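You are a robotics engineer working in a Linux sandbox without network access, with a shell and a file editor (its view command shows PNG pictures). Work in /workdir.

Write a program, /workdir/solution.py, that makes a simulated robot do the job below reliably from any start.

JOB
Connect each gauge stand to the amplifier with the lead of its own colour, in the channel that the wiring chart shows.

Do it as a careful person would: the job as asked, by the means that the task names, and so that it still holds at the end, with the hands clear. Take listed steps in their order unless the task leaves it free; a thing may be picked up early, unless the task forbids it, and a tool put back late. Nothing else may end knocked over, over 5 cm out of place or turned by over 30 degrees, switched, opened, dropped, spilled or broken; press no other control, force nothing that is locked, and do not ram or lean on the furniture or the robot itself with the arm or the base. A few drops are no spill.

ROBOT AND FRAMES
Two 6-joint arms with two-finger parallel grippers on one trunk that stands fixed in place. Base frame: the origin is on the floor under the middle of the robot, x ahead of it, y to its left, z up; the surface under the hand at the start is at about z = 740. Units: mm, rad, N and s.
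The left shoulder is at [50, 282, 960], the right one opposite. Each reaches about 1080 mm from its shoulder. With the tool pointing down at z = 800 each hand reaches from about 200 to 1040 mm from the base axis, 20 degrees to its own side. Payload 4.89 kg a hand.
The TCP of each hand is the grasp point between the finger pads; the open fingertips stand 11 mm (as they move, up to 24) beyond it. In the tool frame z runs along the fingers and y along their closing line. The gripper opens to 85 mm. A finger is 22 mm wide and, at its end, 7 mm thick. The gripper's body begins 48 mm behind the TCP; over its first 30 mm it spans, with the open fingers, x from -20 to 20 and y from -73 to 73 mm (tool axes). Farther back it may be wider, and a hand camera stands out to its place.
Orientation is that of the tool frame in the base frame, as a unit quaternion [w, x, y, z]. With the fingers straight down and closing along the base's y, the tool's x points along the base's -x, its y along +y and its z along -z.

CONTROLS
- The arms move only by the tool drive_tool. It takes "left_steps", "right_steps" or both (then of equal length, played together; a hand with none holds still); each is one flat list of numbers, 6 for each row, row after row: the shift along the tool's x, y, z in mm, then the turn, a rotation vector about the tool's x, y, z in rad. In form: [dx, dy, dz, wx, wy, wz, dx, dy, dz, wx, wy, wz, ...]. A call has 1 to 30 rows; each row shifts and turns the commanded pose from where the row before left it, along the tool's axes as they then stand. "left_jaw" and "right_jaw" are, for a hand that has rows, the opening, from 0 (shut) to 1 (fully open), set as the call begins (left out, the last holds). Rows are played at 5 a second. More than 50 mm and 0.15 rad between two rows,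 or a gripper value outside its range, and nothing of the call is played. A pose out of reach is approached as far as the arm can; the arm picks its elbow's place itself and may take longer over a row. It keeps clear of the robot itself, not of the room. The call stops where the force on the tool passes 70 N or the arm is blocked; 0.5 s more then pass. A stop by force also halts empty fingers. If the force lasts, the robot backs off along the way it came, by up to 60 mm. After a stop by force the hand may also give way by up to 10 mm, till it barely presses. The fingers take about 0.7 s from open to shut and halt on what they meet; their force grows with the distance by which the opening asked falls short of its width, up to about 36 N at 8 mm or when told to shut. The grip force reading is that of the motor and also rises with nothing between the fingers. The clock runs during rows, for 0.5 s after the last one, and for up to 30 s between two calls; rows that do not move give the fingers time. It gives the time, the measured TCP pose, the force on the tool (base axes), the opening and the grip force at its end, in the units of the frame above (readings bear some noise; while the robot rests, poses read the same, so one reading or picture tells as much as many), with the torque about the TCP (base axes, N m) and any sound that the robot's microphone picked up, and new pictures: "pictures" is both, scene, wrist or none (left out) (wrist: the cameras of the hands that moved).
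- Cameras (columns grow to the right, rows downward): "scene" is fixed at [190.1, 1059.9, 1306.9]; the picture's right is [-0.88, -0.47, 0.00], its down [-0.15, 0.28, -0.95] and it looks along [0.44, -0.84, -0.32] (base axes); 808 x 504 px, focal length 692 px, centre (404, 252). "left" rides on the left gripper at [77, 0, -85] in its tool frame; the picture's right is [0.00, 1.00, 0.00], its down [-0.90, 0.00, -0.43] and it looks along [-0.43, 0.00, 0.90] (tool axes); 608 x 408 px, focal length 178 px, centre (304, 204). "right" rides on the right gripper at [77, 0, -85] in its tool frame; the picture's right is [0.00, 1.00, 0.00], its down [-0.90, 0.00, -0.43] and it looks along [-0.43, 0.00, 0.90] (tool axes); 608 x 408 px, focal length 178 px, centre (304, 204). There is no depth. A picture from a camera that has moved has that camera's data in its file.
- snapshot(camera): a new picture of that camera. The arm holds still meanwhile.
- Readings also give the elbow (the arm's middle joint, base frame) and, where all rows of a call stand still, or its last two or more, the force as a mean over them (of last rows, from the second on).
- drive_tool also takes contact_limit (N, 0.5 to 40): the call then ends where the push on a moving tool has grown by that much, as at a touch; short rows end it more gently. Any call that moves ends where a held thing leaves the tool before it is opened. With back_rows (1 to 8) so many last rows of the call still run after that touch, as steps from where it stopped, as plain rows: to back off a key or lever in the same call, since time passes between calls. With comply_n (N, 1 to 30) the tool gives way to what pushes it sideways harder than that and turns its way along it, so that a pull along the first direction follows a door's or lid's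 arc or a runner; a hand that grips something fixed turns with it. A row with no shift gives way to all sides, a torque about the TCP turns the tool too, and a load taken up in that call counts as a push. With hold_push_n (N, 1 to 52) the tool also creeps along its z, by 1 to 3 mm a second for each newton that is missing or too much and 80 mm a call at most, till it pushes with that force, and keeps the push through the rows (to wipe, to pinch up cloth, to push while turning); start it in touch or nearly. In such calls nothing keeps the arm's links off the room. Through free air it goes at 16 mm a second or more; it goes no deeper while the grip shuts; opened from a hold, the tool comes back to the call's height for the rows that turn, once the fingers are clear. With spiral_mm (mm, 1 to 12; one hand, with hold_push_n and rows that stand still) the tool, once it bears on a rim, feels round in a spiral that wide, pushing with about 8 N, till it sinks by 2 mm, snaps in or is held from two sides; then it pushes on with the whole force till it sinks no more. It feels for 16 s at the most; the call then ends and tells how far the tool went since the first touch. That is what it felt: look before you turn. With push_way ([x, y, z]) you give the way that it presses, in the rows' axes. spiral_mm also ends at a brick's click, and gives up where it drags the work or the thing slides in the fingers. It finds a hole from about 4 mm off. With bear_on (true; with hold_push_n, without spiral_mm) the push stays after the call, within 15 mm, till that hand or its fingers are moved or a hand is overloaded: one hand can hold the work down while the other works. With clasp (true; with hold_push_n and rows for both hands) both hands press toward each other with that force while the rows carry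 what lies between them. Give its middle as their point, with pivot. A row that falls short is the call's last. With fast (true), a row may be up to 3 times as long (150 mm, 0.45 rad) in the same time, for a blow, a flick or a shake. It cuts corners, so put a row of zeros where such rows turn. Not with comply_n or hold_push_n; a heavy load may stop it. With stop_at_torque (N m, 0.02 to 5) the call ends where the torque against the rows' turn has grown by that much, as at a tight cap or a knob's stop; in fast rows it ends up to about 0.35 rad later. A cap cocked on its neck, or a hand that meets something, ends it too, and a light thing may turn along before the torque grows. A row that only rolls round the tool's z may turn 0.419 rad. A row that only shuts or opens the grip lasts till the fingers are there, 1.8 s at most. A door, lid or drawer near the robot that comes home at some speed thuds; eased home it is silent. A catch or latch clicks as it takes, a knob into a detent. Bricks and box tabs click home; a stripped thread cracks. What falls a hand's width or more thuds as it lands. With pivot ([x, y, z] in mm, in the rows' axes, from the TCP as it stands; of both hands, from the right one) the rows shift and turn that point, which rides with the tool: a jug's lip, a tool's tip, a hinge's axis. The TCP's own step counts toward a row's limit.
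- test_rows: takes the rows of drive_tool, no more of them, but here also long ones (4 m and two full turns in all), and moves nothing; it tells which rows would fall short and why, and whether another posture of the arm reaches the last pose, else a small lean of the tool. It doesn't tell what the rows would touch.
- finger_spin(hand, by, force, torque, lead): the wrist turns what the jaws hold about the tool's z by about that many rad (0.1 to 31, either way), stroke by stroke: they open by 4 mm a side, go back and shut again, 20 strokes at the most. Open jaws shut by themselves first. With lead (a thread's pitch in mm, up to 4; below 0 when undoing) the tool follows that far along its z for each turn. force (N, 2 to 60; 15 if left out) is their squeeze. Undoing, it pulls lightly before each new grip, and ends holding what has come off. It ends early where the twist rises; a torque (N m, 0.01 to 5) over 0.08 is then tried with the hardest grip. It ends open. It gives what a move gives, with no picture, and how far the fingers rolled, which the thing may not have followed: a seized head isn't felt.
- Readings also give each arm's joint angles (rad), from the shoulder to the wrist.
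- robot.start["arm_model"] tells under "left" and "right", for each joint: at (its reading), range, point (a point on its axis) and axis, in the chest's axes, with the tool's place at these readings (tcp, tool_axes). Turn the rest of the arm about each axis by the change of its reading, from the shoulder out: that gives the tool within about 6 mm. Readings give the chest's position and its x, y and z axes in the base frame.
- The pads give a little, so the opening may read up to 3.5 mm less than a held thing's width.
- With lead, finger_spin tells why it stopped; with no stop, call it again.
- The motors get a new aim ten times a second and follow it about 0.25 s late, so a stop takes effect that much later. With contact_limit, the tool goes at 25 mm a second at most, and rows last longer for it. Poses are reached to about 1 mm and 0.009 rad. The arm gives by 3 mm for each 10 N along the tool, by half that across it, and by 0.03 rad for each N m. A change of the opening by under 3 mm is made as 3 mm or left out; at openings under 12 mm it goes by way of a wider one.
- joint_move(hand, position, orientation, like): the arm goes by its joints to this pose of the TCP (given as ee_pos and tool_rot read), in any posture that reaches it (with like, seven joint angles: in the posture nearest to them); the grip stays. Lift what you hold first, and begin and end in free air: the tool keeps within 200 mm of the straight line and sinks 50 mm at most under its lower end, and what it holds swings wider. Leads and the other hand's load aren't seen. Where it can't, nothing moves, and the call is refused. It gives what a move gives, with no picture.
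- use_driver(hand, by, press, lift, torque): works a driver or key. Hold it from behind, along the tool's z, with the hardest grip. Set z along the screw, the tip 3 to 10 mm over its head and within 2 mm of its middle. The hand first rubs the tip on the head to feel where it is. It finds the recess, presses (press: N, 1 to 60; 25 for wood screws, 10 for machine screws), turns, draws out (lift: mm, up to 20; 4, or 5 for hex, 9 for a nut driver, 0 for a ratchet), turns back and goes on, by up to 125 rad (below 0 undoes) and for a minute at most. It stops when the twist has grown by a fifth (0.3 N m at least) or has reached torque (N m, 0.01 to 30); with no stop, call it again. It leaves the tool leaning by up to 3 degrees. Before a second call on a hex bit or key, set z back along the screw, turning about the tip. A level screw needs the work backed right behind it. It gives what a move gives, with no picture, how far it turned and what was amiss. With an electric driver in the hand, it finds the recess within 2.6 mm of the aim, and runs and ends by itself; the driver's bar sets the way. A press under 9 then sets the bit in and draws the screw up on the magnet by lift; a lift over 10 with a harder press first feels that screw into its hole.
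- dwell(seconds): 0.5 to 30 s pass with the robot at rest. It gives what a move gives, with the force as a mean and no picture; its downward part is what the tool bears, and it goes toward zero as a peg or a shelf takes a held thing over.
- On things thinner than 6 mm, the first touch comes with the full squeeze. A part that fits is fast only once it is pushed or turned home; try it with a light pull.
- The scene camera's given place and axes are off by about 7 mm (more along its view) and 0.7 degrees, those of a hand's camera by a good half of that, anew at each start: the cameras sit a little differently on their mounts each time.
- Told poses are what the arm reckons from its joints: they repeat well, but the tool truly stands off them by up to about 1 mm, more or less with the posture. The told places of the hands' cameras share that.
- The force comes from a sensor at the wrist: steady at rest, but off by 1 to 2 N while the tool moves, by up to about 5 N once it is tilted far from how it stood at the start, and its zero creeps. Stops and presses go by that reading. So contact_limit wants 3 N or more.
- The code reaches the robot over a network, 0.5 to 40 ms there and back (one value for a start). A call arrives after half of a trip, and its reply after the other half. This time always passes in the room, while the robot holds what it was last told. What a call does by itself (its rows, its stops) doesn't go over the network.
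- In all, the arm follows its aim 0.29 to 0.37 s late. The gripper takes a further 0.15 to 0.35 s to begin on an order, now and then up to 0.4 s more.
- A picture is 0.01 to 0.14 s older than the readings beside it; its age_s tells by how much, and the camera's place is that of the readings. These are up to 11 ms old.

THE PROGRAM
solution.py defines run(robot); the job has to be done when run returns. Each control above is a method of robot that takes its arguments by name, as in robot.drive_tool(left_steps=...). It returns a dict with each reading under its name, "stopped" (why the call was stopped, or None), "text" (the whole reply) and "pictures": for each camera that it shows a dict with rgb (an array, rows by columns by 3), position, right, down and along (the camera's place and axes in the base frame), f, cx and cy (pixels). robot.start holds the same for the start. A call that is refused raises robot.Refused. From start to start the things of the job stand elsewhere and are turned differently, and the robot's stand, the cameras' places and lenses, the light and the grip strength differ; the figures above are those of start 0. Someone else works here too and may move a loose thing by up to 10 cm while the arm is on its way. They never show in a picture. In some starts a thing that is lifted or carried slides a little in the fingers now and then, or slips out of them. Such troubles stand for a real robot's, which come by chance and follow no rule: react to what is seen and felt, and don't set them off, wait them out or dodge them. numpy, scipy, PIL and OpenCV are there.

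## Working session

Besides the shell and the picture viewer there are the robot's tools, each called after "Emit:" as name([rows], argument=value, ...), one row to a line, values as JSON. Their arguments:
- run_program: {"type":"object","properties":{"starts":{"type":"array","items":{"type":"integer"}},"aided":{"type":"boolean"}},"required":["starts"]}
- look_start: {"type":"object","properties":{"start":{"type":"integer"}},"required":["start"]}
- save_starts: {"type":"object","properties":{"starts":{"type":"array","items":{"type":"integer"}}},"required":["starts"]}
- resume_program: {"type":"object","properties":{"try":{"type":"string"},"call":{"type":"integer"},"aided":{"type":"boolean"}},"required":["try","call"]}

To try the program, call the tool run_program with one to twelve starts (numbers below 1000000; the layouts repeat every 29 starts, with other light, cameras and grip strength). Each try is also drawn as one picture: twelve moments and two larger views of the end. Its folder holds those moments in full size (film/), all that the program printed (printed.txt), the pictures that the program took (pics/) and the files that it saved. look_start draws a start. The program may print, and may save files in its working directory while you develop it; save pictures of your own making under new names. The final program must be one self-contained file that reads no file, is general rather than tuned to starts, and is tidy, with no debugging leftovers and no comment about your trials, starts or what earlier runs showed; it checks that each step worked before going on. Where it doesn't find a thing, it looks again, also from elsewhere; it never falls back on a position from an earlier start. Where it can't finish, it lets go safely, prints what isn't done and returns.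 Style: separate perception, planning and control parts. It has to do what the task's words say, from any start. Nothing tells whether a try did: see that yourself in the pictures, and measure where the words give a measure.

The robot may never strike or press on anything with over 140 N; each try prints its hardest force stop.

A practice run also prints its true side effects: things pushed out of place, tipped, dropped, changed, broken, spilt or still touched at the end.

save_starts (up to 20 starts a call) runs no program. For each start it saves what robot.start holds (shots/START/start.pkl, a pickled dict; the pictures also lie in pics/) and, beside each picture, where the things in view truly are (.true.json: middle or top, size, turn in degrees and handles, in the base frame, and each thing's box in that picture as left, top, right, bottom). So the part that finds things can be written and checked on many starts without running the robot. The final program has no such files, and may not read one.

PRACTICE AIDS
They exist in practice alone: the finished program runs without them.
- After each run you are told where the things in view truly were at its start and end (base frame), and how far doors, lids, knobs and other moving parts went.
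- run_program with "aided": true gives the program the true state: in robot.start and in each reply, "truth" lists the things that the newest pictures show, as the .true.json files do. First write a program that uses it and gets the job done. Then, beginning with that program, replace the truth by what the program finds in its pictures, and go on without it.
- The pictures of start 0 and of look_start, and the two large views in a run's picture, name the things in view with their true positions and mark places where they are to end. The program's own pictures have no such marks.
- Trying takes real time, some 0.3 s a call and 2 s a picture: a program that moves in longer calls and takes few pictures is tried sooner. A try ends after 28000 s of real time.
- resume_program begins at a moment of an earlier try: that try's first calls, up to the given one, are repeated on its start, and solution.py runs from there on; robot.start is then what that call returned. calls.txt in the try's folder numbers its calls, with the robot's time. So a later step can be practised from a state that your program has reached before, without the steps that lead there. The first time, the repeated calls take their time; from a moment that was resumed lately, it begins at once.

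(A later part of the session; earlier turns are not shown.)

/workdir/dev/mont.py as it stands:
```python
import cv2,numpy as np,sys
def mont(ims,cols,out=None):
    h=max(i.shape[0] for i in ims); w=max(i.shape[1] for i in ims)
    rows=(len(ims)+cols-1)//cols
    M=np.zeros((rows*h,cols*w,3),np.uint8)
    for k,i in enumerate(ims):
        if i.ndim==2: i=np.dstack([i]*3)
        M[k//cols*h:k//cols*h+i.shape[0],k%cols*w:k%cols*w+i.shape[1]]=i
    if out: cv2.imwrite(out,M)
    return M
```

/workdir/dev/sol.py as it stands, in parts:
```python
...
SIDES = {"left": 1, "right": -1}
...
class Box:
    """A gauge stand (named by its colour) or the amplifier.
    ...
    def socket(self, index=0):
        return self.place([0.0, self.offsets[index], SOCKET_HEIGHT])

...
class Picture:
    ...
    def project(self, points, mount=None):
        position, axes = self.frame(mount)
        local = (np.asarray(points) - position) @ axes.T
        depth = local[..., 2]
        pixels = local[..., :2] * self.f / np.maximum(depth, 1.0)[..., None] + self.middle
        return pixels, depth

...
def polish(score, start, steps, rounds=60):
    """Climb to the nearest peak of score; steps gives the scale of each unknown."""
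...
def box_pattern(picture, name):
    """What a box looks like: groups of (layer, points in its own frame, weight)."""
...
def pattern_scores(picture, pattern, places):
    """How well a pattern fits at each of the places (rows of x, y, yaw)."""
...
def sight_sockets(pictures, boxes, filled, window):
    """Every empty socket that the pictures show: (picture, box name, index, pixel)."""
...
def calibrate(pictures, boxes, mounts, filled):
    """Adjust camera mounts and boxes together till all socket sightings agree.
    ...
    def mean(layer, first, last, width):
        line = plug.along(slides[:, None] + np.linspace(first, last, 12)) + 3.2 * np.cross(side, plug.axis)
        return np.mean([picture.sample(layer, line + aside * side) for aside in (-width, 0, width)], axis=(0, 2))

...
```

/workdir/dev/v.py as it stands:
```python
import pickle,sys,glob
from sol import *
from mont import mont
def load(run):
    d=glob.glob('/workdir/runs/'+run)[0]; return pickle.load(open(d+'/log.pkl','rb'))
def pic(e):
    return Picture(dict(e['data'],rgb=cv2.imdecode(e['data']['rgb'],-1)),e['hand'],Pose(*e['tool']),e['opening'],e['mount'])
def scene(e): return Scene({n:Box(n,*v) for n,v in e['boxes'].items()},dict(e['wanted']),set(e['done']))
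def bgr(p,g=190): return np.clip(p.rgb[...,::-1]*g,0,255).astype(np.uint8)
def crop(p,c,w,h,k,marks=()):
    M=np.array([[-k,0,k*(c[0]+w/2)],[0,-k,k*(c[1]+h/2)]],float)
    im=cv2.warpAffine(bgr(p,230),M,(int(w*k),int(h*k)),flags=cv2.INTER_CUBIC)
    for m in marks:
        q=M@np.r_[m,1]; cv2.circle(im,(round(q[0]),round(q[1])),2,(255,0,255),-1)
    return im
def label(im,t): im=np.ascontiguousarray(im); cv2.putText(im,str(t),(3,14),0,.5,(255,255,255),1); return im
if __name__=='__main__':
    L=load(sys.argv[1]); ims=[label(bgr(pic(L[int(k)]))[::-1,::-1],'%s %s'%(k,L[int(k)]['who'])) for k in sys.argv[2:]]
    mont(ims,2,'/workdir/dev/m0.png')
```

Emit:
run_program(starts=[291,294,296,305,306,307,308,309,310,311,313,316])

```text
start 291: the program ran to its end; ended at 1004 s after 447 calls; force stops 0; side effects: none; picture: runs/025_start291/film.png
truly, at the start (base frame, mm): red lead middle [586.0, -271.0, 742.0]; red plug middle [605.0, -116.0, 747.0], turned -15.0 degrees; red plug middle [645.0, -127.0, 747.0], turned -15.0 degrees; blue lead middle [768.0, 269.0, 743.0]; blue plug middle [755.0, 114.0, 747.0], turned 9.0 degrees; blue plug middle [797.0, 116.0, 747.0], turned -179.0 degrees; yellow lead middle [579.0, 125.0, 736.0]; yellow plug middle [634.0, -20.0, 747.0], turned -148.0 degrees; yellow plug middle [670.0, 1.0, 747.0], turned -149.0 degrees; green lead middle [791.0, -370.0, 743.0]; green plug middle [742.0, -223.0, 747.0], turned 17.0 degrees; green plug middle [784.0, -215.0, 747.0], turned -172.0 degrees; gauge stand middle [880.0, 268.0, 834.0], turned -88.0 degrees; gauge stand middle [905.0, 143.0, 834.0], turned -85.0 degrees; gauge amplifier middle [836.0, -50.0, 776.0], turned -90.0 degrees
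truly, at the end (base frame, mm): red lead middle [676.0, 126.0, 770.0]; red plug middle [772.0, -25.0, 785.0], turned -84.0 degrees; red plug middle [816.0, 266.0, 785.0], turned 92.0 degrees; blue lead middle [674.0, 20.0, 760.0]; blue plug middle [772.0, -125.0, 785.0], turned -92.0 degrees; blue plug middle [841.0, 138.0, 785.0], turned -87.0 degrees; yellow lead middle [674.0, -98.0, 764.0]; yellow plug middle [773.0, 25.0, 785.0], turned -103.0 degrees; yellow plug middle [817.0, -214.0, 785.0], turned 80.0 degrees; green lead middle [683.0, -225.0, 758.0]; green plug middle [773.0, -75.0, 785.0], turned -67.0 degrees; green plug middle [851.0, -357.0, 785.0], turned 69.0 degrees
All four stands are connected.

start 294: the program ran to its end; ended at 308 s after 137 calls; force stops 0; side effects: none; picture: runs/025_start294/film.png
truly, at the start (base frame, mm): red lead middle [754.0, -279.0, 743.0]; red plug middle [727.0, -125.0, 747.0], turned 8.0 degrees; red plug middle [769.0, -124.0, 747.0], turned 8.0 degrees; blue lead middle [872.0, 240.0, 743.0]; blue plug middle [809.0, 101.0, 747.0], turned -21.0 degrees; blue plug middle [847.0, 84.0, 747.0], turned 156.0 degrees; yellow lead middle [755.0, 131.0, 743.0]; yellow plug middle [733.0, -23.0, 747.0], turned 173.0 degrees; yellow plug middle [775.0, -23.0, 747.0], turned 4.0 degrees; green lead middle [853.0, -366.0, 743.0]; green plug middle [822.0, -228.0, 747.0], turned 31.0 degrees; green plug middle [860.0, -210.0, 747.0], turned -157.0 degrees; gauge stand middle [945.0, 121.0, 834.0], turned -83.0 degrees
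truly, at the end (base frame, mm): red lead middle [754.0, -279.0, 743.0]; red plug middle [727.0, -125.0, 747.0], turned 8.0 degrees; red plug middle [769.0, -124.0, 747.0], turned 8.0 degrees; blue lead middle [711.0, 104.0, 749.0]; blue plug middle [837.0, 90.0, 747.0], turned -85.0 degrees; blue plug middle [882.0, 113.0, 785.0], turned -86.0 degrees; yellow lead middle [805.0, 566.0, 743.0]; yellow plug middle [760.0, 415.0, 747.0], turned -1.0 degrees; yellow plug middle [801.0, 412.0, 747.0], turned 9.0 degrees; green lead middle [853.0, -366.0, 743.0]; green plug middle [822.0, -228.0, 747.0], turned 31.0 degrees; green plug middle [860.0, -210.0, 747.0], turned -157.0 degrees
Trying again: the red plug is not where it was.
Trying again: the red plug is not where it was.
Trying again: the red plug is not where it was.
Trying again: the blue plug is not where it was.
Trying again: the blue plug is not where it was.
Trying again: the blue plug is not where it was.
Trying again: the blue plug is not where it was.
Trying again: the blue plug is not where it was.
Trying again: the blue plug is not where it was.
Not done: the red lead is not in the red stand.
Not done: the red lead is not in channel 2.
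Not done: the yellow lead is not in the yellow stand.
Not done: the yellow lead is not in channel 1.
Not done: the green lead is not in the green stand.
Not done: the green lead is not in channel 3.
Not done: the blue lead is not in channel 4.

start 296: the program ran to its end; ended at 912 s after 456 calls; force stops 0; side effects: none; picture: runs/025_start296/film.png
truly, at the start (base frame, mm): red lead middle [675.0, -320.0, 743.0]; red plug middle [671.0, -165.0, 747.0], turned -1.0 degrees; red plug middle [713.0, -169.0, 747.0], turned 0.0 degrees; blue lead middle [841.0, 135.0, 743.0]; blue plug middle [775.0, 2.0, 747.0], turned -30.0 degrees; blue plug middle [810.0, -20.0, 747.0], turned 146.0 degrees; yellow lead middle [705.0, 96.0, 743.0]; yellow plug middle [654.0, -51.0, 747.0], turned 162.0 degrees; yellow plug middle [695.0, -60.0, 747.0], turned -7.0 degrees; green lead middle [845.0, -283.0, 743.0]; green plug middle [791.0, -146.0, 747.0], turned 33.0 degrees; green plug middle [828.0, -126.0, 747.0], turned -153.0 degrees
truly, at the end (base frame, mm): red lead middle [761.0, 66.0, 762.0]; red plug middle [874.0, -73.0, 785.0], turned -89.0 degrees; red plug middle [873.0, 212.0, 785.0], turned 102.0 degrees; blue lead middle [723.0, -59.0, 758.0]; blue plug middle [863.0, -173.0, 785.0], turned -103.0 degrees; blue plug middle [857.0, 71.0, 785.0], turned -94.0 degrees; yellow lead middle [752.0, -141.0, 765.0]; yellow plug middle [880.0, -24.0, 785.0], turned 157.0 degrees; yellow plug middle [862.0, -281.0, 785.0], turned 89.0 degrees; green lead middle [750.0, -248.0, 773.0]; green plug middle [868.0, -123.0, 785.0], turned -98.0 degrees; green plug middle [876.0, -389.0, 785.0], turned 82.0 degrees
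All four stands are connected.

start 305: the program ran to its end; ended at 813 s after 362 calls; force stops 0; side effects: none; picture: runs/025_start305/film.png
truly, at the start (base frame, mm): red lead middle [598.0, -360.0, 743.0]; red plug middle [613.0, -205.0, 747.0], turned -12.0 degrees; red plug middle [654.0, -215.0, 747.0], turned -11.0 degrees; blue lead middle [723.0, 258.0, 743.0]; blue plug middle [701.0, 103.0, 747.0], turned 5.0 degrees; blue plug middle [743.0, 103.0, 747.0], turned 177.0 degrees; yellow lead middle [605.0, 100.0, 742.0]; yellow plug middle [667.0, -43.0, 747.0], turned -149.0 degrees; yellow plug middle [703.0, -20.0, 747.0], turned -149.0 degrees; green lead middle [755.0, -305.0, 743.0]; green plug middle [700.0, -159.0, 747.0], turned 19.0 degrees; green plug middle [741.0, -150.0, 747.0], turned -170.0 degrees; gauge stand middle [840.0, 118.0, 834.0], turned -97.0 degrees; gauge stand middle [819.0, 252.0, 834.0], turned -74.0 degrees; gauge stand middle [883.0, -250.0, 834.0], turned -98.0 degrees; gauge amplifier middle [857.0, -71.0, 776.0], turned -100.0 degrees
truly, at the end (base frame, mm): red lead middle [690.0, 93.0, 769.0]; red plug middle [758.0, 234.0, 785.0], turned 106.0 degrees; red plug middle [798.0, -35.0, 785.0], turned -4.0 degrees; blue lead middle [645.0, 10.0, 756.0]; blue plug middle [780.0, -133.0, 785.0], turned -101.0 degrees; blue plug middle [777.0, 126.0, 785.0], turned -103.0 degrees; yellow lead middle [688.0, -102.0, 776.0]; yellow plug middle [807.0, 14.0, 785.0], turned -104.0 degrees; yellow plug middle [820.0, -241.0, 785.0], turned 82.0 degrees; green lead middle [670.0, -218.0, 773.0]; green plug middle [790.0, -84.0, 785.0], turned -103.0 degrees; green plug middle [802.0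, -359.0, 785.0], turned -97.0 degrees; gauge stand middle [865.0, -367.0, 834.0], turned -97.0 degrees; gauge stand middle [819.0, 252.0, 834.0], turned -74.0 degrees
All four stands are connected.

start 306: the program ran to its end; ended at 733 s after 349 calls; force stops 0; side effects: none; picture: runs/025_start306/film.png
truly, at the start (base frame, mm): red lead middle [729.0, -155.0, 743.0]; red plug middle [725.0, 1.0, 747.0], turned -1.0 degrees; red plug middle [767.0, -3.0, 747.0], turned 0.0 degrees; blue lead middle [809.0, 285.0, 743.0]; blue plug middle [799.0, 130.0, 747.0], turned 10.0 degrees; blue plug middle [841.0, 133.0, 747.0], turned -178.0 degrees; yellow lead middle [706.0, 318.0, 743.0]; yellow plug middle [705.0, 162.0, 747.0], turned -179.0 degrees; yellow plug middle [747.0, 168.0, 747.0], turned 12.0 degrees; green lead middle [813.0, -201.0, 743.0]; green plug middle [804.0, -46.0, 747.0], turned 2.0 degrees; green plug middle [846.0, -49.0, 747.0], turned 173.0 degrees
truly, at the end (base frame, mm): red lead middle [773.0, 223.0, 765.0]; red plug middle [869.0, 72.0, 785.0], turned -87.0 degrees; red plug middle [901.0, 359.0, 785.0], turned 83.0 degrees; blue lead middle [730.0, 84.0, 757.0]; blue plug middle [871.0, -28.0, 785.0], turned -107.0 degrees; blue plug middle [867.0, 212.0, 785.0], turned -81.0 degrees; yellow lead middle [752.0, -5.0, 765.0]; yellow plug middle [868.0, 122.0, 785.0], turned 103.0 degrees; yellow plug middle [878.0, -129.0, 785.0], turned -116.0 degrees; green lead middle [759.0, -112.0, 759.0]; green plug middle [870.0, 22.0, 785.0], turned -86.0 degrees; green plug middle [919.0, -233.0, 785.0], turned 81.0 degrees
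All four stands are connected.

start 307: the program ran to its end; ended at 822 s after 379 calls; force stops 0; side effects: none; picture: runs/025_start307/film.png
truly, at the start (base frame, mm): red lead middle [650.0, -222.0, 743.0]; red plug middle [668.0, -67.0, 747.0], turned -13.0 degrees; red plug middle [708.0, -78.0, 747.0], turned -13.0 degrees; blue lead middle [774.0, 220.0, 743.0]; blue plug middle [754.0, 66.0, 747.0], turned -1.0 degrees; blue plug middle [795.0, 65.0, 747.0], turned 180.0 degrees; yellow lead middle [674.0, 256.0, 745.0]; yellow plug middle [637.0, 107.0, 747.0], turned -21.0 degrees; yellow plug middle [692.0, 105.0, 747.0], turned 9.0 degrees; green lead middle [771.0, -361.0, 743.0]; green plug middle [798.0, -208.0, 747.0], turned -11.0 degrees; green plug middle [838.0, -221.0, 747.0], turned 160.0 degrees; gauge stand middle [906.0, -342.0, 834.0], turned -76.0 degrees; gauge stand middle [919.0, 236.0, 834.0], turned -91.0 degrees
truly, at the end (base frame, mm): red lead middle [724.0, 111.0, 762.0]; red plug middle [824.0, -21.0, 785.0], turned -70.0 degrees; red plug middle [855.0, 237.0, 785.0], turned 89.0 degrees; blue lead middle [714.0, 11.0, 759.0]; blue plug middle [833.0, -121.0, 785.0], turned -102.0 degrees; blue plug middle [866.0, 133.0, 785.0], turned -103.0 degrees; yellow lead middle [727.0, -106.0, 769.0]; yellow plug middle [821.0, 29.0, 785.0], turned -85.0 degrees; yellow plug middle [892.0, -214.0, 785.0], turned 85.0 degrees; green lead middle [708.0, -227.0, 759.0]; green plug middle [829.0, -71.0, 785.0], turned -79.0 degrees; green plug middle [843.0, -358.0, 785.0], turned 96.0 degrees
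All four stands are connected.

start 308: the program ran to its end; ended at 864 s after 416 calls; force stops 0; side effects: none; picture: runs/025_start308/film.png
truly, at the start (base frame, mm): red lead middle [649.0, -304.0, 743.0]; red plug middle [664.0, -148.0, 747.0], turned -12.0 degrees; red plug middle [705.0, -158.0, 747.0], turned -2.0 degrees; blue lead middle [740.0, 227.0, 743.0]; blue plug middle [750.0, 71.0, 747.0], turned 17.0 degrees; blue plug middle [790.0, 79.0, 747.0], turned -171.0 degrees; yellow lead middle [666.0, 148.0, 743.0]; yellow plug middle [644.0, -6.0, 747.0], turned 173.0 degrees; yellow plug middle [687.0, -6.0, 747.0], turned 4.0 degrees; green lead middle [724.0, -208.0, 743.0]; green plug middle [738.0, -52.0, 747.0], turned -24.0 degrees; green plug middle [774.0, -74.0, 747.0], turned 146.0 degrees; gauge stand middle [918.0, 128.0, 834.0], turned -104.0 degrees; gauge stand middle [945.0, 253.0, 834.0], turned -100.0 degrees; gauge amplifier middle [906.0, -51.0, 776.0], turned -91.0 degrees
truly, at the end (base frame, mm): red lead middle [740.0, 131.0, 770.0]; red plug middle [842.0, -24.0, 785.0], turned -90.0 degrees; red plug middle [883.0, 264.0, 785.0], turned -101.0 degrees; blue lead middle [718.0, 23.0, 758.0]; blue plug middle [841.0, -124.0, 785.0], turned 99.0 degrees; blue plug middle [856.0, 144.0, 785.0], turned -118.0 degrees; yellow lead middle [722.0, -102.0, 763.0]; yellow plug middle [843.0, 25.0, 785.0], turned -145.0 degrees; yellow plug middle [835.0, -237.0, 785.0], turned 96.0 degrees; green lead middle [706.0, -210.0, 759.0]; green plug middle [841.0, -75.0, 785.0], turned -87.0 degrees; green plug middle [832.0, -352.0, 785.0], turned -61.0 degrees
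All four stands are connected.

start 309: the program ran to its end; ended at 361 s after 172 calls; force stops 0; side effects: none; picture: runs/025_start309/film.png
truly, at the start (base frame, mm): red lead middle [779.0, -410.0, 743.0]; red plug middle [711.0, -270.0, 747.0], turned 24.0 degrees; red plug middle [751.0, -257.0, 747.0], turned 24.0 degrees; blue lead middle [824.0, 160.0, 743.0]; blue plug middle [802.0, 6.0, 747.0], turned 5.0 degrees; blue plug middle [844.0, 5.0, 747.0], turned 178.0 degrees; yellow lead middle [716.0, 201.0, 743.0]; yellow plug middle [721.0, 46.0, 747.0], turned -177.0 degrees; yellow plug middle [763.0, 53.0, 747.0], turned 14.0 degrees; green lead middle [818.0, -254.0, 743.0]; green plug middle [787.0, -101.0, 747.0], turned 10.0 degrees; green plug middle [829.0, -99.0, 747.0], turned -179.0 degrees; gauge stand middle [915.0, 222.0, 834.0], turned -79.0 degrees
truly, at the end (base frame, mm): red lead middle [810.0, -712.0, 743.0]; red plug middle [770.0, -563.0, 747.0], turned 179.0 degrees; red plug middle [809.0, -555.0, 747.0], turned 11.0 degrees; blue lead middle [824.0, 160.0, 743.0]; blue plug middle [802.0, 6.0, 747.0], turned 5.0 degrees; blue plug middle [844.0, 5.0, 747.0], turned 178.0 degrees; yellow lead middle [716.0, 201.0, 743.0]; yellow plug middle [721.0, 46.0, 747.0], turned -177.0 degrees; yellow plug middle [763.0, 53.0, 747.0], turned 14.0 degrees; green lead middle [755.0, -275.0, 761.0]; green plug middle [880.0, -128.0, 785.0], turned -83.0 degrees; green plug middle [897.0, -408.0, 785.0], turned 76.0 degrees
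Trying again: the yellow plug is not where it was.
Trying again: the yellow plug is not where it was.
Trying again: the yellow plug is not where it was.
Trying again: the blue plug is not where it was.
Trying again: the blue plug is not where it was.
Trying again: the blue plug is not where it was.
Trying again: the blue plug is not where it was.
Trying again: the blue plug is not where it was.
Trying again: the blue plug is not where it was.
Not done: the red lead is not in the red stand.
Not done: the red lead is not in channel 2.
Not done: the yellow lead is not in the yellow stand.
Not done: the yellow lead is not in channel 1.
Not done: the blue lead is not in the blue stand.
Not done: the blue lead is not in channel 4.

start 310: the program ran to its end; ended at 925 s after 410 calls; force stops 0; side effects: none; picture: runs/025_start310/film.png
truly, at the start (base frame, mm): red lead middle [655.0, -374.0, 744.0]; red plug middle [612.0, -228.0, 747.0], turned -178.0 degrees; red plug middle [652.0, -215.0, 747.0], turned -166.0 degrees; blue lead middle [725.0, 221.0, 743.0]; blue plug middle [707.0, 67.0, 747.0], turned 8.0 degrees; blue plug middle [748.0, 67.0, 747.0], turned 178.0 degrees; yellow lead middle [668.0, 128.0, 743.0]; yellow plug middle [619.0, -14.0, 747.0], turned 155.0 degrees; yellow plug middle [658.0, -29.0, 747.0], turned -19.0 degrees; green lead middle [678.0, -328.0, 744.0]; green plug middle [705.0, -178.0, 747.0], turned 161.0 degrees; green plug middle [745.0, -184.0, 747.0], turned -17.0 degrees
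truly, at the end (base frame, mm): red lead middle [645.0, 115.0, 771.0]; red plug middle [772.0, -25.0, 785.0], turned -84.0 degrees; red plug middle [770.0, 259.0, 785.0], turned -95.0 degrees; blue lead middle [642.0, 12.0, 759.0]; blue plug middle [772.0, -125.0, 785.0], turned -131.0 degrees; blue plug middle [780.0, 135.0, 785.0], turned -101.0 degrees; yellow lead middle [656.0, -115.0, 770.0]; yellow plug middle [772.0, 25.0, 785.0], turned -94.0 degrees; yellow plug middle [788.0, -250.0, 785.0], turned 102.0 degrees; green lead middle [640.0, -209.0, 766.0]; green plug middle [773.0, -75.0, 785.0], turned -90.0 degrees; green plug middle [777.0, -343.0, 785.0], turned 68.0 degrees; gauge stand middle [840.0, -348.0, 834.0], turned -94.0 degrees; gauge stand middle [834.0, 255.0, 834.0], turned -94.0 degrees
All four stands are connected.

start 311: the program ran to its end; ended at 928 s after 447 calls; force stops 0; side effects: none; picture: runs/025_start311/film.png
truly, at the start (base frame, mm): red lead middle [755.0, -221.0, 743.0]; red plug middle [718.0, -69.0, 747.0], turned 12.0 degrees; red plug middle [760.0, -65.0, 747.0], turned 12.0 degrees; blue lead middle [844.0, 248.0, 743.0]; blue plug middle [808.0, 97.0, 747.0], turned 0.0 degrees; blue plug middle [850.0, 93.0, 747.0], turned 172.0 degrees; yellow lead middle [785.0, 363.0, 743.0]; yellow plug middle [713.0, 225.0, 747.0], turned 153.0 degrees; yellow plug middle [753.0, 210.0, 747.0], turned -16.0 degrees; green lead middle [841.0, -202.0, 743.0]; green plug middle [803.0, -55.0, 747.0], turned 17.0 degrees; green plug middle [844.0, -44.0, 747.0], turned -167.0 degrees; gauge stand middle [934.0, -269.0, 834.0], turned -98.0 degrees
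truly, at the end (base frame, mm): red lead middle [762.0, 199.0, 764.0]; red plug middle [873.0, 75.0, 785.0], turned 69.0 degrees; red plug middle [889.0, 337.0, 785.0], turned 111.0 degrees; blue lead middle [743.0, 105.0, 758.0]; blue plug middle [873.0, -25.0, 785.0], turned 109.0 degrees; blue plug middle [882.0, 234.0, 785.0], turned 83.0 degrees; yellow lead middle [782.0, -25.0, 766.0]; yellow plug middle [873.0, 125.0, 785.0], turned -115.0 degrees; yellow plug middle [917.0, -146.0, 785.0], turned 106.0 degrees; green lead middle [793.0, -130.0, 766.0]; green plug middle [873.0, 25.0, 785.0], turned -92.0 degrees; green plug middle [870.0, -259.0, 785.0], turned 126.0 degrees
All four stands are connected.

start 313: the program ran to its end; ended at 870 s after 410 calls; force stops 0; side effects: none; picture: runs/025_start313/film.png
truly, at the start (base frame, mm): red lead middle [702.0, -167.0, 743.0]; red plug middle [673.0, -14.0, 747.0], turned 9.0 degrees; red plug middle [715.0, -12.0, 747.0], turned 9.0 degrees; blue lead middle [786.0, 269.0, 743.0]; blue plug middle [749.0, 119.0, 747.0], turned -8.0 degrees; blue plug middle [790.0, 112.0, 747.0], turned 169.0 degrees; yellow lead middle [718.0, 370.0, 743.0]; yellow plug middle [685.0, 218.0, 747.0], turned 169.0 degrees; yellow plug middle [727.0, 214.0, 747.0], turned -1.0 degrees; green lead middle [772.0, -146.0, 743.0]; green plug middle [751.0, 8.0, 747.0], turned 6.0 degrees; green plug middle [793.0, 8.0, 747.0], turned 177.0 degrees; gauge stand middle [873.0, 410.0, 834.0], turned -81.0 degrees; gauge stand middle [886.0, 268.0, 834.0], turned -98.0 degrees; gauge stand middle [879.0, -78.0, 834.0], turned -100.0 degrees; gauge amplifier middle [880.0, 97.0, 776.0], turned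 -88.0 degrees
truly, at the end (base frame, mm): red lead middle [699.0, 252.0, 764.0]; red plug middle [816.0, 120.0, 785.0], turned 79.0 degrees; red plug middle [810.0, 400.0, 785.0], turned 94.0 degrees; blue lead middle [705.0, 152.0, 762.0]; blue plug middle [822.0, 276.0, 785.0], turned 92.0 degrees; blue plug middle [820.0, 20.0, 785.0], turned -89.0 degrees; yellow lead middle [690.0, 56.0, 761.0]; yellow plug middle [814.0, 170.0, 785.0], turned 107.0 degrees; yellow plug middle [816.0, -67.0, 785.0], turned 115.0 degrees; green lead middle [795.0, -2.0, 763.0]; green plug middle [926.0, -178.0, 785.0], turned 62.0 degrees; green plug middle [817.0, 70.0, 785.0], turned 92.0 degrees; gauge stand middle [873.0, 410.0, 834.0], turned -81.0 degrees
Trying again: the green plug sits askew in the fingers.
All four stands are connected.

start 316: the program ran to its end; ended at 789 s after 367 calls; force stops 0; side effects: none; picture: runs/025_start316/film.png
truly, at the start (base frame, mm): red lead middle [673.0, -268.0, 743.0]; red plug middle [622.0, -121.0, 747.0], turned -169.0 degrees; red plug middle [663.0, -112.0, 747.0], turned -169.0 degrees; blue lead middle [701.0, 197.0, 743.0]; blue plug middle [696.0, 41.0, 747.0], turned 12.0 degrees; blue plug middle [737.0, 45.0, 747.0], turned -176.0 degrees; yellow lead middle [623.0, 149.0, 743.0]; yellow plug middle [595.0, -4.0, 747.0], turned 171.0 degrees; yellow plug middle [637.0, -6.0, 747.0], turned 1.0 degrees; green lead middle [726.0, -382.0, 751.0]; green plug middle [710.0, -266.0, 747.0], turned -165.0 degrees; green plug middle [750.0, -253.0, 747.0], turned -164.0 degrees; gauge stand middle [844.0, -285.0, 834.0], turned -88.0 degrees
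truly, at the end (base frame, mm): red lead middle [696.0, 54.0, 765.0]; red plug middle [806.0, -78.0, 785.0], turned -79.0 degrees; red plug middle [814.0, 204.0, 785.0], turned 106.0 degrees; blue lead middle [673.0, -36.0, 758.0]; blue plug middle [808.0, -178.0, 785.0], turned -102.0 degrees; blue plug middle [797.0, 94.0, 785.0], turned -115.0 degrees; yellow lead middle [675.0, -153.0, 762.0]; yellow plug middle [805.0, -29.0, 785.0], turned -93.0 degrees; yellow plug middle [779.0, -287.0, 785.0], turned 103.0 degrees; green lead middle [695.0, -232.0, 769.0]; green plug middle [807.0, -129.0, 785.0], turned -86.0 degrees; green plug middle [789.0, -405.0, 785.0], turned -94.0 degrees; gauge stand middle [853.0, -412.0, 834.0], turned -96.0 degrees; gauge stand middle [844.0, -285.0, 834.0], turned -88.0 degrees
All four stands are connected.
```

```bash
cd /workdir/dev; python3 s.py '025_start294' -s | cut -c1-200; python3 s.py '025_start309' -s | cut -c1-200; grep -E "calibrate|look_closely|next_move" /workdir/runs/025_start294/notes.txt | cut -c1-210 | head -16;  grep -E "calibrate" /workdir/runs/025_start309/notes.txt
```

```text
== 025_start294
survey {a: [871.8,-44.8,-9.6],r: [921.6,261.3,2.0],y: [898.9,-248.1,-18.4],g: [869.9,-362.7,-8.7],b: [887.7,114.7,6.7]}
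#21 p13 sweep R r(742,-145,90) [#24 red plug is not where it was]
#28 p16 sweep R r(742,-145,91) [#31 red plug is not where it was]
#35 p19 sweep R r(742,-145,91) [#38 red plug is not where it was]
#42 p22 sweep L y(753,-14,-91)
#53 p25 b(850,94,-113)->b1 L s165 RELAYb(772,140,-113)
#68 p28 b(767,133,-135)->b1 L SNAP F10/d30.5
#97 p33 b(822,57,10)->a4 R [#100 blue plug is not where it was]
#104 p36 b(822,58,9)->a4 R t28 [#107 blue plug is not where it was]
#111 p39 b(822,58,9)->a4 R a-6 [#114 blue plug is not where it was]
#118 p42 b(822,58,8)->a4 R a7 [#121 blue plug is not where it was]
#125 p45 b(822,57,8)->a4 R t13 [#128 blue plug is not where it was]
#132 p48 b(822,57,9)->a4 R t28 a-6 [#135 blue plug is not where it was]
== 025_start309
survey {a: [885.0,-103.5,5.8],r: [875.2,238.1,13.8],y: [926.2,-267.4,-26.4],g: [904.7,-408.6,-0.3],b: [949.0,100.2,5.2]}
#21 p13 sweep R r(734,-273,108)
#32 p16 sweep L y(747,88,-81) [#35 yellow plug is not where it was]
#39 p19 sweep L y(747,88,-81) [#42 yellow plug is not where it was]
#46 p22 sweep L y(747,88,-82) [#49 yellow plug is not where it was]
#53 p25 g(829,-107,93)->g1 R F12/d30.3 press SNAP F8/d28.7
#101 p30 g(777,-290,49)->a3 R SNAP F14/d30.4
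#130 p35 b(848,42,-92)->b1 L [#133 blue plug is not where it was]
#137 p38 b(848,42,-92)->b1 L t28 [#140 blue plug is not where it was]
#144 p41 b(848,42,-92)->b1 L a-6 [#147 blue plug is not where it was]
#151 p44 b(848,43,-92)->b1 L a7 [#154 blue plug is not where it was]
#159 p47 b(848,42,-92)->b1 L t13 [#162 blue plug is not where it was]
#166 p50 b(848,42,-92)->b1 L t28 a-6 [#169 blue plug is not where it was]
calibrate [1.4s] ({'a': 5, 'r': 2, 'y': 3, 'g': 0, 'b': 3}, [[-0.7, 4.5, 1.3], [-1.0, -10.1, 10.8]])
   #24 pic14 right draw_aside/look_closely
   #31 pic17 right draw_aside/look_closely
   #38 pic20 right draw_aside/look_closely
   #45 pic23 left draw_aside/look_closely
next_move [0.8s] lim3 b(850,94,-113|0.81)->b1 L t20 s165 a0 o35 c155 RELAYb(772,140,-113|0.00)   of r(722,-145,90|0.81) r(761,-145,90|0.80) y(761,427,-98|0.82) y(802,423,-98|0.81) g(849,-230,114|0.75) g(812,-24
   #57 pic26 left approach/look_closely
next_move [0.0s] lim3 b(767,133,-135|0.85)->b1 L t20 s0 a0 o29 c0   of r(722,-146,90|0.82) r(762,-146,90|0.80) y(761,426,-100|0.83) y(802,423,-99|0.80) g(813,-246,114|0.75) g(849,-230,113|0.76) b(767,133,-135|0
   #71 pic29 left approach/look_closely
next_move [0.0s] lim3 b(822,57,10|0.83)->a4 R t20 s0 a0 o29 c0   of r(722,-145,91|0.81) r(761,-145,92|0.77) y(761,427,-99|0.84) y(802,424,-98|0.80) g(849,-230,112|0.75) g(812,-246,114|0.73) b(822,57,10|0.83)
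   #100 pic34 right approach/look_closely
next_move [0.0s] lim3 b(822,58,9|0.85)->a4 R t28 s0 a0 o29 c6   of r(722,-145,90|0.81) r(762,-145,90|0.80) y(802,424,-99|0.82) y(761,427,-100|0.81) g(849,-230,114|0.75) g(812,-246,113|0.73) b(822,58,9|0.85)
   #107 pic37 right approach/look_closely
next_move [0.0s] lim3 b(822,58,9|0.84)->a4 R t20 s0 a-6 o29 c7   of r(722,-145,92|0.81) r(761,-145,90|0.77) y(802,424,-98|0.82) y(761,426,-100|0.81) g(849,-230,113|0.75) g(813,-246,114|0.72) b(822,58,9|0.84)
   #114 pic40 right approach/look_closely
next_move [0.0s] lim3 b(822,58,8|0.85)->a4 R t20 s0 a7 o29 c8   of r(722,-146,91|0.81) r(761,-145,92|0.77) y(762,427,-100|0.83) y(802,424,-99|0.82) g(812,-246,113|0.74) g(849,-229,113|0.74) b(822,58,8|0.85)
calibrate [2.3s] ({'a': 17, 'r': 2, 'y': 4, 'g': 4, 'b': 2}, [[14.4, 1.1, 10.0], [2.0, 5.4, -2.4]])
```

```bash
cd /workdir/dev; cat > t30.py <<'E'
from v import *
import os
rows=[]
for d in sorted(glob.glob('/workdir/runs/01[578]_*')+glob.glob('/workdir/runs/02[245]_*')):
    if not os.path.exists(d+'/log.pkl'): continue
    L=pickle.load(open(d+'/log.pkl','rb'))
    n=next(i for i,e in enumerate(L) if not e['who'].startswith('survey'))
    c=next(l for l in open(d+'/notes.txt') if l.startswith('calibrate'))
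    cnt=eval(c.split('] ',1)[1])[0]
    m={e['hand']:e['mount'] for e in L[n:n+2]}
    rows.append((d[14:],n,sum(cnt.values()),m))
    pickle.dump(L[:n+8],open('/workdir/dev/cal/%s.pkl'%d[14:],'wb'))
M=np.array([r[3][h] for r in rows for h in SIDES]); M[:,3:]=np.degrees(M[:,3:])
print(len(rows),'std',M.std(0).round(2),'median abs',np.median(np.abs(M),0).round(2))
for r in sorted(rows,key=lambda r:r[2])[:8]+sorted(rows,key=lambda r:-max(np.linalg.norm(v[:3]) for v in r[3].values()))[:8]:
    print(r[0],r[1],r[2],*[np.r_[v[:3],np.degrees(v[3:])].round(1) for v in r[3].values()])
print(np.percentile([r[2] for r in rows],[5,25,50,75,100]))
E
mkdir -p cal; python3 t30.py
```

```text
69 std [2.77 2.39 5.09 0.21 0.26 0.31] median abs [1.9  1.74 3.56 0.13 0.17 0.19]
025_start294 10 13 [-0.7  4.5  1.3  0.5 -0.3  0.1] [ -1.  -10.1  10.8  -0.2   0.9  -1.5]
025_start309 10 29 [14.4  1.1 10.   1.  -1.2 -1.4] [ 2.   5.4 -2.4  0.2 -0.5  0.2]
022_start195 10 37 [ 1.2  2.  -6.  -0.2  0.   0.3] [ 2.9  2.2 -1.1 -0.2 -0.1  0. ]
024_start290 10 37 [ 1.1  0.4 -9.2 -0.3 -0.   0.3] [-2.2  1.4  2.8  0.2  0.3 -0.1]
025_start306 10 37 [-4.  -4.3 -0.6 -0.  -0.1  0.1] [-1.6 -2.1  3.8 -0.   0.  -0.2]
017_start121 10 38 [ 2.5  0.3 -8.2  0.1  0.3 -0.1] [-0.9  5.7  4.  -0.1  0.3 -0. ]
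018_start149 10 38 [-2.1  2.9  4.3 -0.2 -0.1 -0. ] [-0.2  0.2  3.6  0.2  0.2 -0.2]
024_start295 10 38 [-2.7  0.9  3.5 -0.5 -0.2  0. ] [ 0.  -0.2  3.7  0.5  0.  -0.1]
025_start309 10 29 [14.4  1.1 10.   1.  -1.2 -1.4] [ 2.   5.4 -2.4  0.2 -0.5  0.2]
025_start294 10 13 [-0.7  4.5  1.3  0.5 -0.3  0.1] [ -1.  -10.1  10.8  -0.2   0.9  -1.5]
018_start164 10 39 [ -1.    0.7 -13.9  -0.2   0.1   0. ] [-1.6  0.   2.2  0.  -0.   0.2]
017_start130 10 44 [ -3.4  -1.2 -13.1  -0.   -0.3   0.1] [ 0.   5.2  4.8 -0.2 -0.3 -0.1]
018_start152 10 41 [-3.9  1.8  1.1  0.2 -0.2 -0.3] [-1.5 -4.8 11.   0.1 -0.3  0. ]
024_start292 10 40 [-4.3  2.  -0.8 -0.1  0.3 -0.2] [ -2.6   1.5 -11.    0.    0.1  -0.3]
025_start307 10 43 [ 1.9 -0.4 -1.8  0.2 -0.3 -0.4] [-0.2  4.8 10.1 -0.  -0.1  0. ]
022_start201 10 56 [-5.2 -2.2  9.3 -0.1 -0.3  0.1] [ 2.2 -1.4 -2.6  0.1 -0.1 -0.1]
[37. 42. 45. 48. 56.]
```

```bash
cd /workdir/dev; cat > t31.py <<'E'
from v import *
import sol
def fresh(run):
    L=pickle.load(open('/workdir/dev/cal/%s.pkl'%run,'rb')); n=next(i for i,e in enumerate(L) if not e['who'].startswith('survey'))
    mounts={h:np.zeros(6) for h in SIDES}
    P=[pic(dict(e,mount=mounts[e['hand']])) for e in L[:n]]
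    boxes={k:Box(k,*v) for k,v in L[n-1]['boxes'].items()}
    return L,n,P,boxes,mounts
def show(boxes): return ' '.join('%s(%.0f,%.0f,%.0f)'%(k[0],b.x,b.y,np.degrees(b.yaw)) for k,b in boxes.items())
if __name__=='__main__':
  for run,good in (('025_start294','022_start178'),('025_start309','018_start164')):
    L,n,P,boxes,mounts=fresh(run); print(run,'rough',show(boxes))
    G=pickle.load(open('cal/%s.pkl'%good,'rb'))[10]; print('   good ',show({k:Box(k,*v) for k,v in G['boxes'].items()}))
    S=sight_sockets(P,boxes,set(),16); ims=[]
    for i,p in enumerate(P):
        own=[s for s in S if s[0] is p]
        print('  ',i,p.hand,*['%s%d%s'%(s[1][0],s[2]+1,np.round(s[3]-p.project(boxes[s[1]].socket(s[2]))[0],1).tolist()) for s in own])
E
python3 t31.py
```

```text
025_start294 rough a(860,-37,-1) r(905,259,0) y(917,-245,-3) g(870,-363,-12) b(874,117,8)
   good  a(884,-47,-1) r(923,262,2) y(921,-242,-6) g(873,-363,-11) b(889,115,7)
   0 left
   1 right
   2 left a1[4.5, 1.2] a2[8.1, 1.4] a3[11.7, 1.5] a4[-6.0, -4.2] r1[0.1, -1.0] b1[1.7, -1.4]
   3 right a2[-1.7, 4.3] a3[2.9, 4.7] a4[7.6, 5.1] y1[-1.2, -1.3] g1[-0.6, -0.4]
   4 left a1[-12.1, 4.0] a2[-11.3, 6.1] b1[-5.6, 0.1]
   5 right y1[-0.7, -1.3]
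   6 left
   7 right y1[0.7, -0.3]
   8 left a1[6.6, 2.0] r1[7.4, 2.7] b1[4.9, -0.5]
   9 right y1[1.1, 2.2]
025_start309 rough a(870,-114,6) r(858,217,9) y(913,-273,-30) g(891,-407,1) b(934,82,6)
   good  a(885,-102,6) r(860,211,11) y(927,-266,-26) g(905,-408,-0) b(935,77,6)
   0 left r1[-0.7, -0.2]
   1 right a2[-0.0, 0.7] a3[0.8, 0.5] a4[1.6, 0.4]
   2 left a2[-12.1, 4.7] a3[-9.3, 4.5] a4[-6.9, 10.8] r1[-1.4, -0.6] b1[-1.1, -0.5]
   3 right a1[-15.3, 1.1] a2[-11.4, 0.8] a3[-7.9, 0.5] a4[-4.8, 0.2] y1[-3.1, -0.9] g1[-2.6, -0.9]
   4 left r1[-0.7, -1.4] b1[-1.6, -1.6]
   5 right a2[-0.4, 6.3] a3[3.0, 3.4] a4[4.8, 1.5] y1[1.6, 0.5] g1[0.6, 0.9]
   6 left r1[1.3, 0.7] b1[0.4, 0.8]
   7 right a1[-2.8, 3.7] a2[-1.5, 3.8] a3[-0.4, 3.7] a4[0.7, 3.8] y1[-0.6, 2.4] g1[-2.3, 2.4]
   8 left a1[-2.8, 11.3] a2[-0.7, 8.8] b1[1.4, 0.6]
   9 right a3[-5.8, 0.6] a4[-4.8, 1.2] y1[-4.1, 0.4] g1[-6.1, 1.8]
```

```bash
cd /workdir/dev; cat > t32.py <<'E'
from t31 import *
import time,multiprocessing as mp
def refine_box(pictures, box):
    views=[(p,box_pattern(p,box.name)) for p in pictures if np.linalg.norm(p.eye-box.socket())<480]
    place,_=polish(lambda q: sum(pattern_scores(p,pat,q[None])[0] for p,pat in views), np.array([box.x,box.y,box.yaw]),(8,8,0.08),rounds=30)
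    return Box(box.name,*place)
def one(run):
    L,n,P,boxes,mounts=fresh(run); t=time.time()
    b2={k:refine_box(P,b) for k,b in boxes.items()}; t=time.time()-t
    b3=dict(b2); good=calibrate(P,b3,mounts,set())
    e=lambda B:np.array([[B[k].x-b3[k].x,B[k].y-b3[k].y,np.degrees(B[k].yaw-b3[k].yaw)] for k in b3])
    fin={k:Box(k,*v) for k,v in L[n]['boxes'].items()}
    return run,len(good),len(sight_sockets(P,b3,set(),8)),e(boxes),e(b2),np.abs(e(fin)[:,:2]).max(),t
if __name__=='__main__':
    runs=[f[4:-4] for f in sorted(glob.glob('cal/*.pkl'))]
    with mp.Pool(mp.cpu_count()) as pool: R=pool.map(one,runs)
    for i in (3,4):
        E=np.array([r[i] for r in R]); d=np.linalg.norm(E[...,:2],axis=2)
        print('mean',E.mean((0,1)).round(1),'dist pct',np.percentile(d,[50,90,99,100]).round(1),'amp',np.percentile(d[:,0],[50,90,100]).round(1),'ampyaw',np.abs(E[:,0,2]).max().round(1))
    print(sorted((r[1],r[2],r[0]) for r in R)[:5]); print(sorted((round(r[1]/r[2],2),r[0]) for r in R)[:5]); print(sorted((round(r[5],1),r[0]) for r in R)[-5:]); print(max(r[6] for r in R))
E
nproc; OMP_NUM_THREADS=1 timeout 560 python3 t32.py
```

```text
2
mean [-0.1  0.3  0.1] dist pct [ 5.1  9.6 15.6 25.8] amp [ 6.7 10.5 25.8] ampyaw 2.7
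mean [-0.4 -0.1 -0. ] dist pct [ 4.   7.3 11.5 14.1] amp [ 4.9  7.4 14.1] ampyaw 2.1
[(31, 31, '025_start294'), (37, 37, '022_start195'), (37, 37, '024_start290'), (37, 37, '025_start306'), (38, 36, '018_start149')]
[(0.98, '017_start125'), (0.98, '018_start156'), (0.98, '024_start292'), (0.98, '025_start307'), (0.98, '025_start308')]
[(np.float64(0.0), '025_start316'), (np.float64(0.1), '015_start1'), (np.float64(0.1), '022_start197'), (np.float64(21.2), '025_start294'), (np.float64(27.2), '025_start309')]
0.7278385162353516
```

```bash
cd /workdir/dev; cat > t33.py <<'E'
from t32 import *
for run in ('025_start294','025_start309'):
    for ref in (0,1):
        L,n,P,boxes,mounts=fresh(run)
        if ref: boxes={k:refine_box(P,b) for k,b in boxes.items()}
        r=show(boxes); good=calibrate(P,boxes,mounts,set())
        print(run,ref,len(good),len(sight_sockets(P,boxes,set(),8)),*[np.r_[v[:3],np.degrees(v[3:])].round(1) for v in mounts.values()],'\n  ',r,'\n  ',show(boxes))
L,n,P,boxes,mounts=fresh('025_start294')
mont([label(bgr(P[k])[::-1,::-1],k) for k in (0,1,4,5,7,9)],2,'m0.png')
E
python3 t33.py
```

```text
025_start294 0 13 18 [-0.7  4.5  1.3  0.5 -0.3  0.1] [ -1.  -10.1  10.8  -0.2   0.9  -1.5] 
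   a(860,-37,-1) r(905,259,0) y(917,-245,-3) g(870,-363,-12) b(874,117,8) 
   a(872,-45,-10) r(922,261,0) y(899,-248,-3) g(870,-363,-12) b(888,115,8)
025_start294 1 31 31 [-0.7  5.5  0.7  0.5 -0.2  0. ] [ 1.4  1.1 -5.7  0.4 -0.4 -0.4] 
   a(875,-57,1) r(913,259,-0) y(916,-246,-6) g(872,-363,-11) b(882,115,10) 
   a(884,-47,-1) r(924,262,-0) y(920,-242,-6) g(873,-362,-11) b(889,114,10)
025_start309 0 29 31 [14.4  1.1 10.   1.  -1.2 -1.4] [ 2.   5.4 -2.4  0.2 -0.5  0.2] 
   a(870,-114,6) r(858,217,9) y(913,-273,-30) g(891,-407,1) b(934,82,6) 
   a(885,-103,6) r(875,238,9) y(926,-267,-30) g(905,-409,1) b(949,100,6)
025_start309 1 43 43 [-1.6  1.7  4.5 -0.2  0.5  0.1] [ 2.4  5.7 -2.8  0.2 -0.5  0.2] 
   a(879,-100,5) r(859,216,12) y(916,-276,-29) g(898,-411,1) b(936,82,7) 
   a(885,-103,6) r(860,211,12) y(927,-267,-29) g(905,-409,1) b(936,76,7)
```

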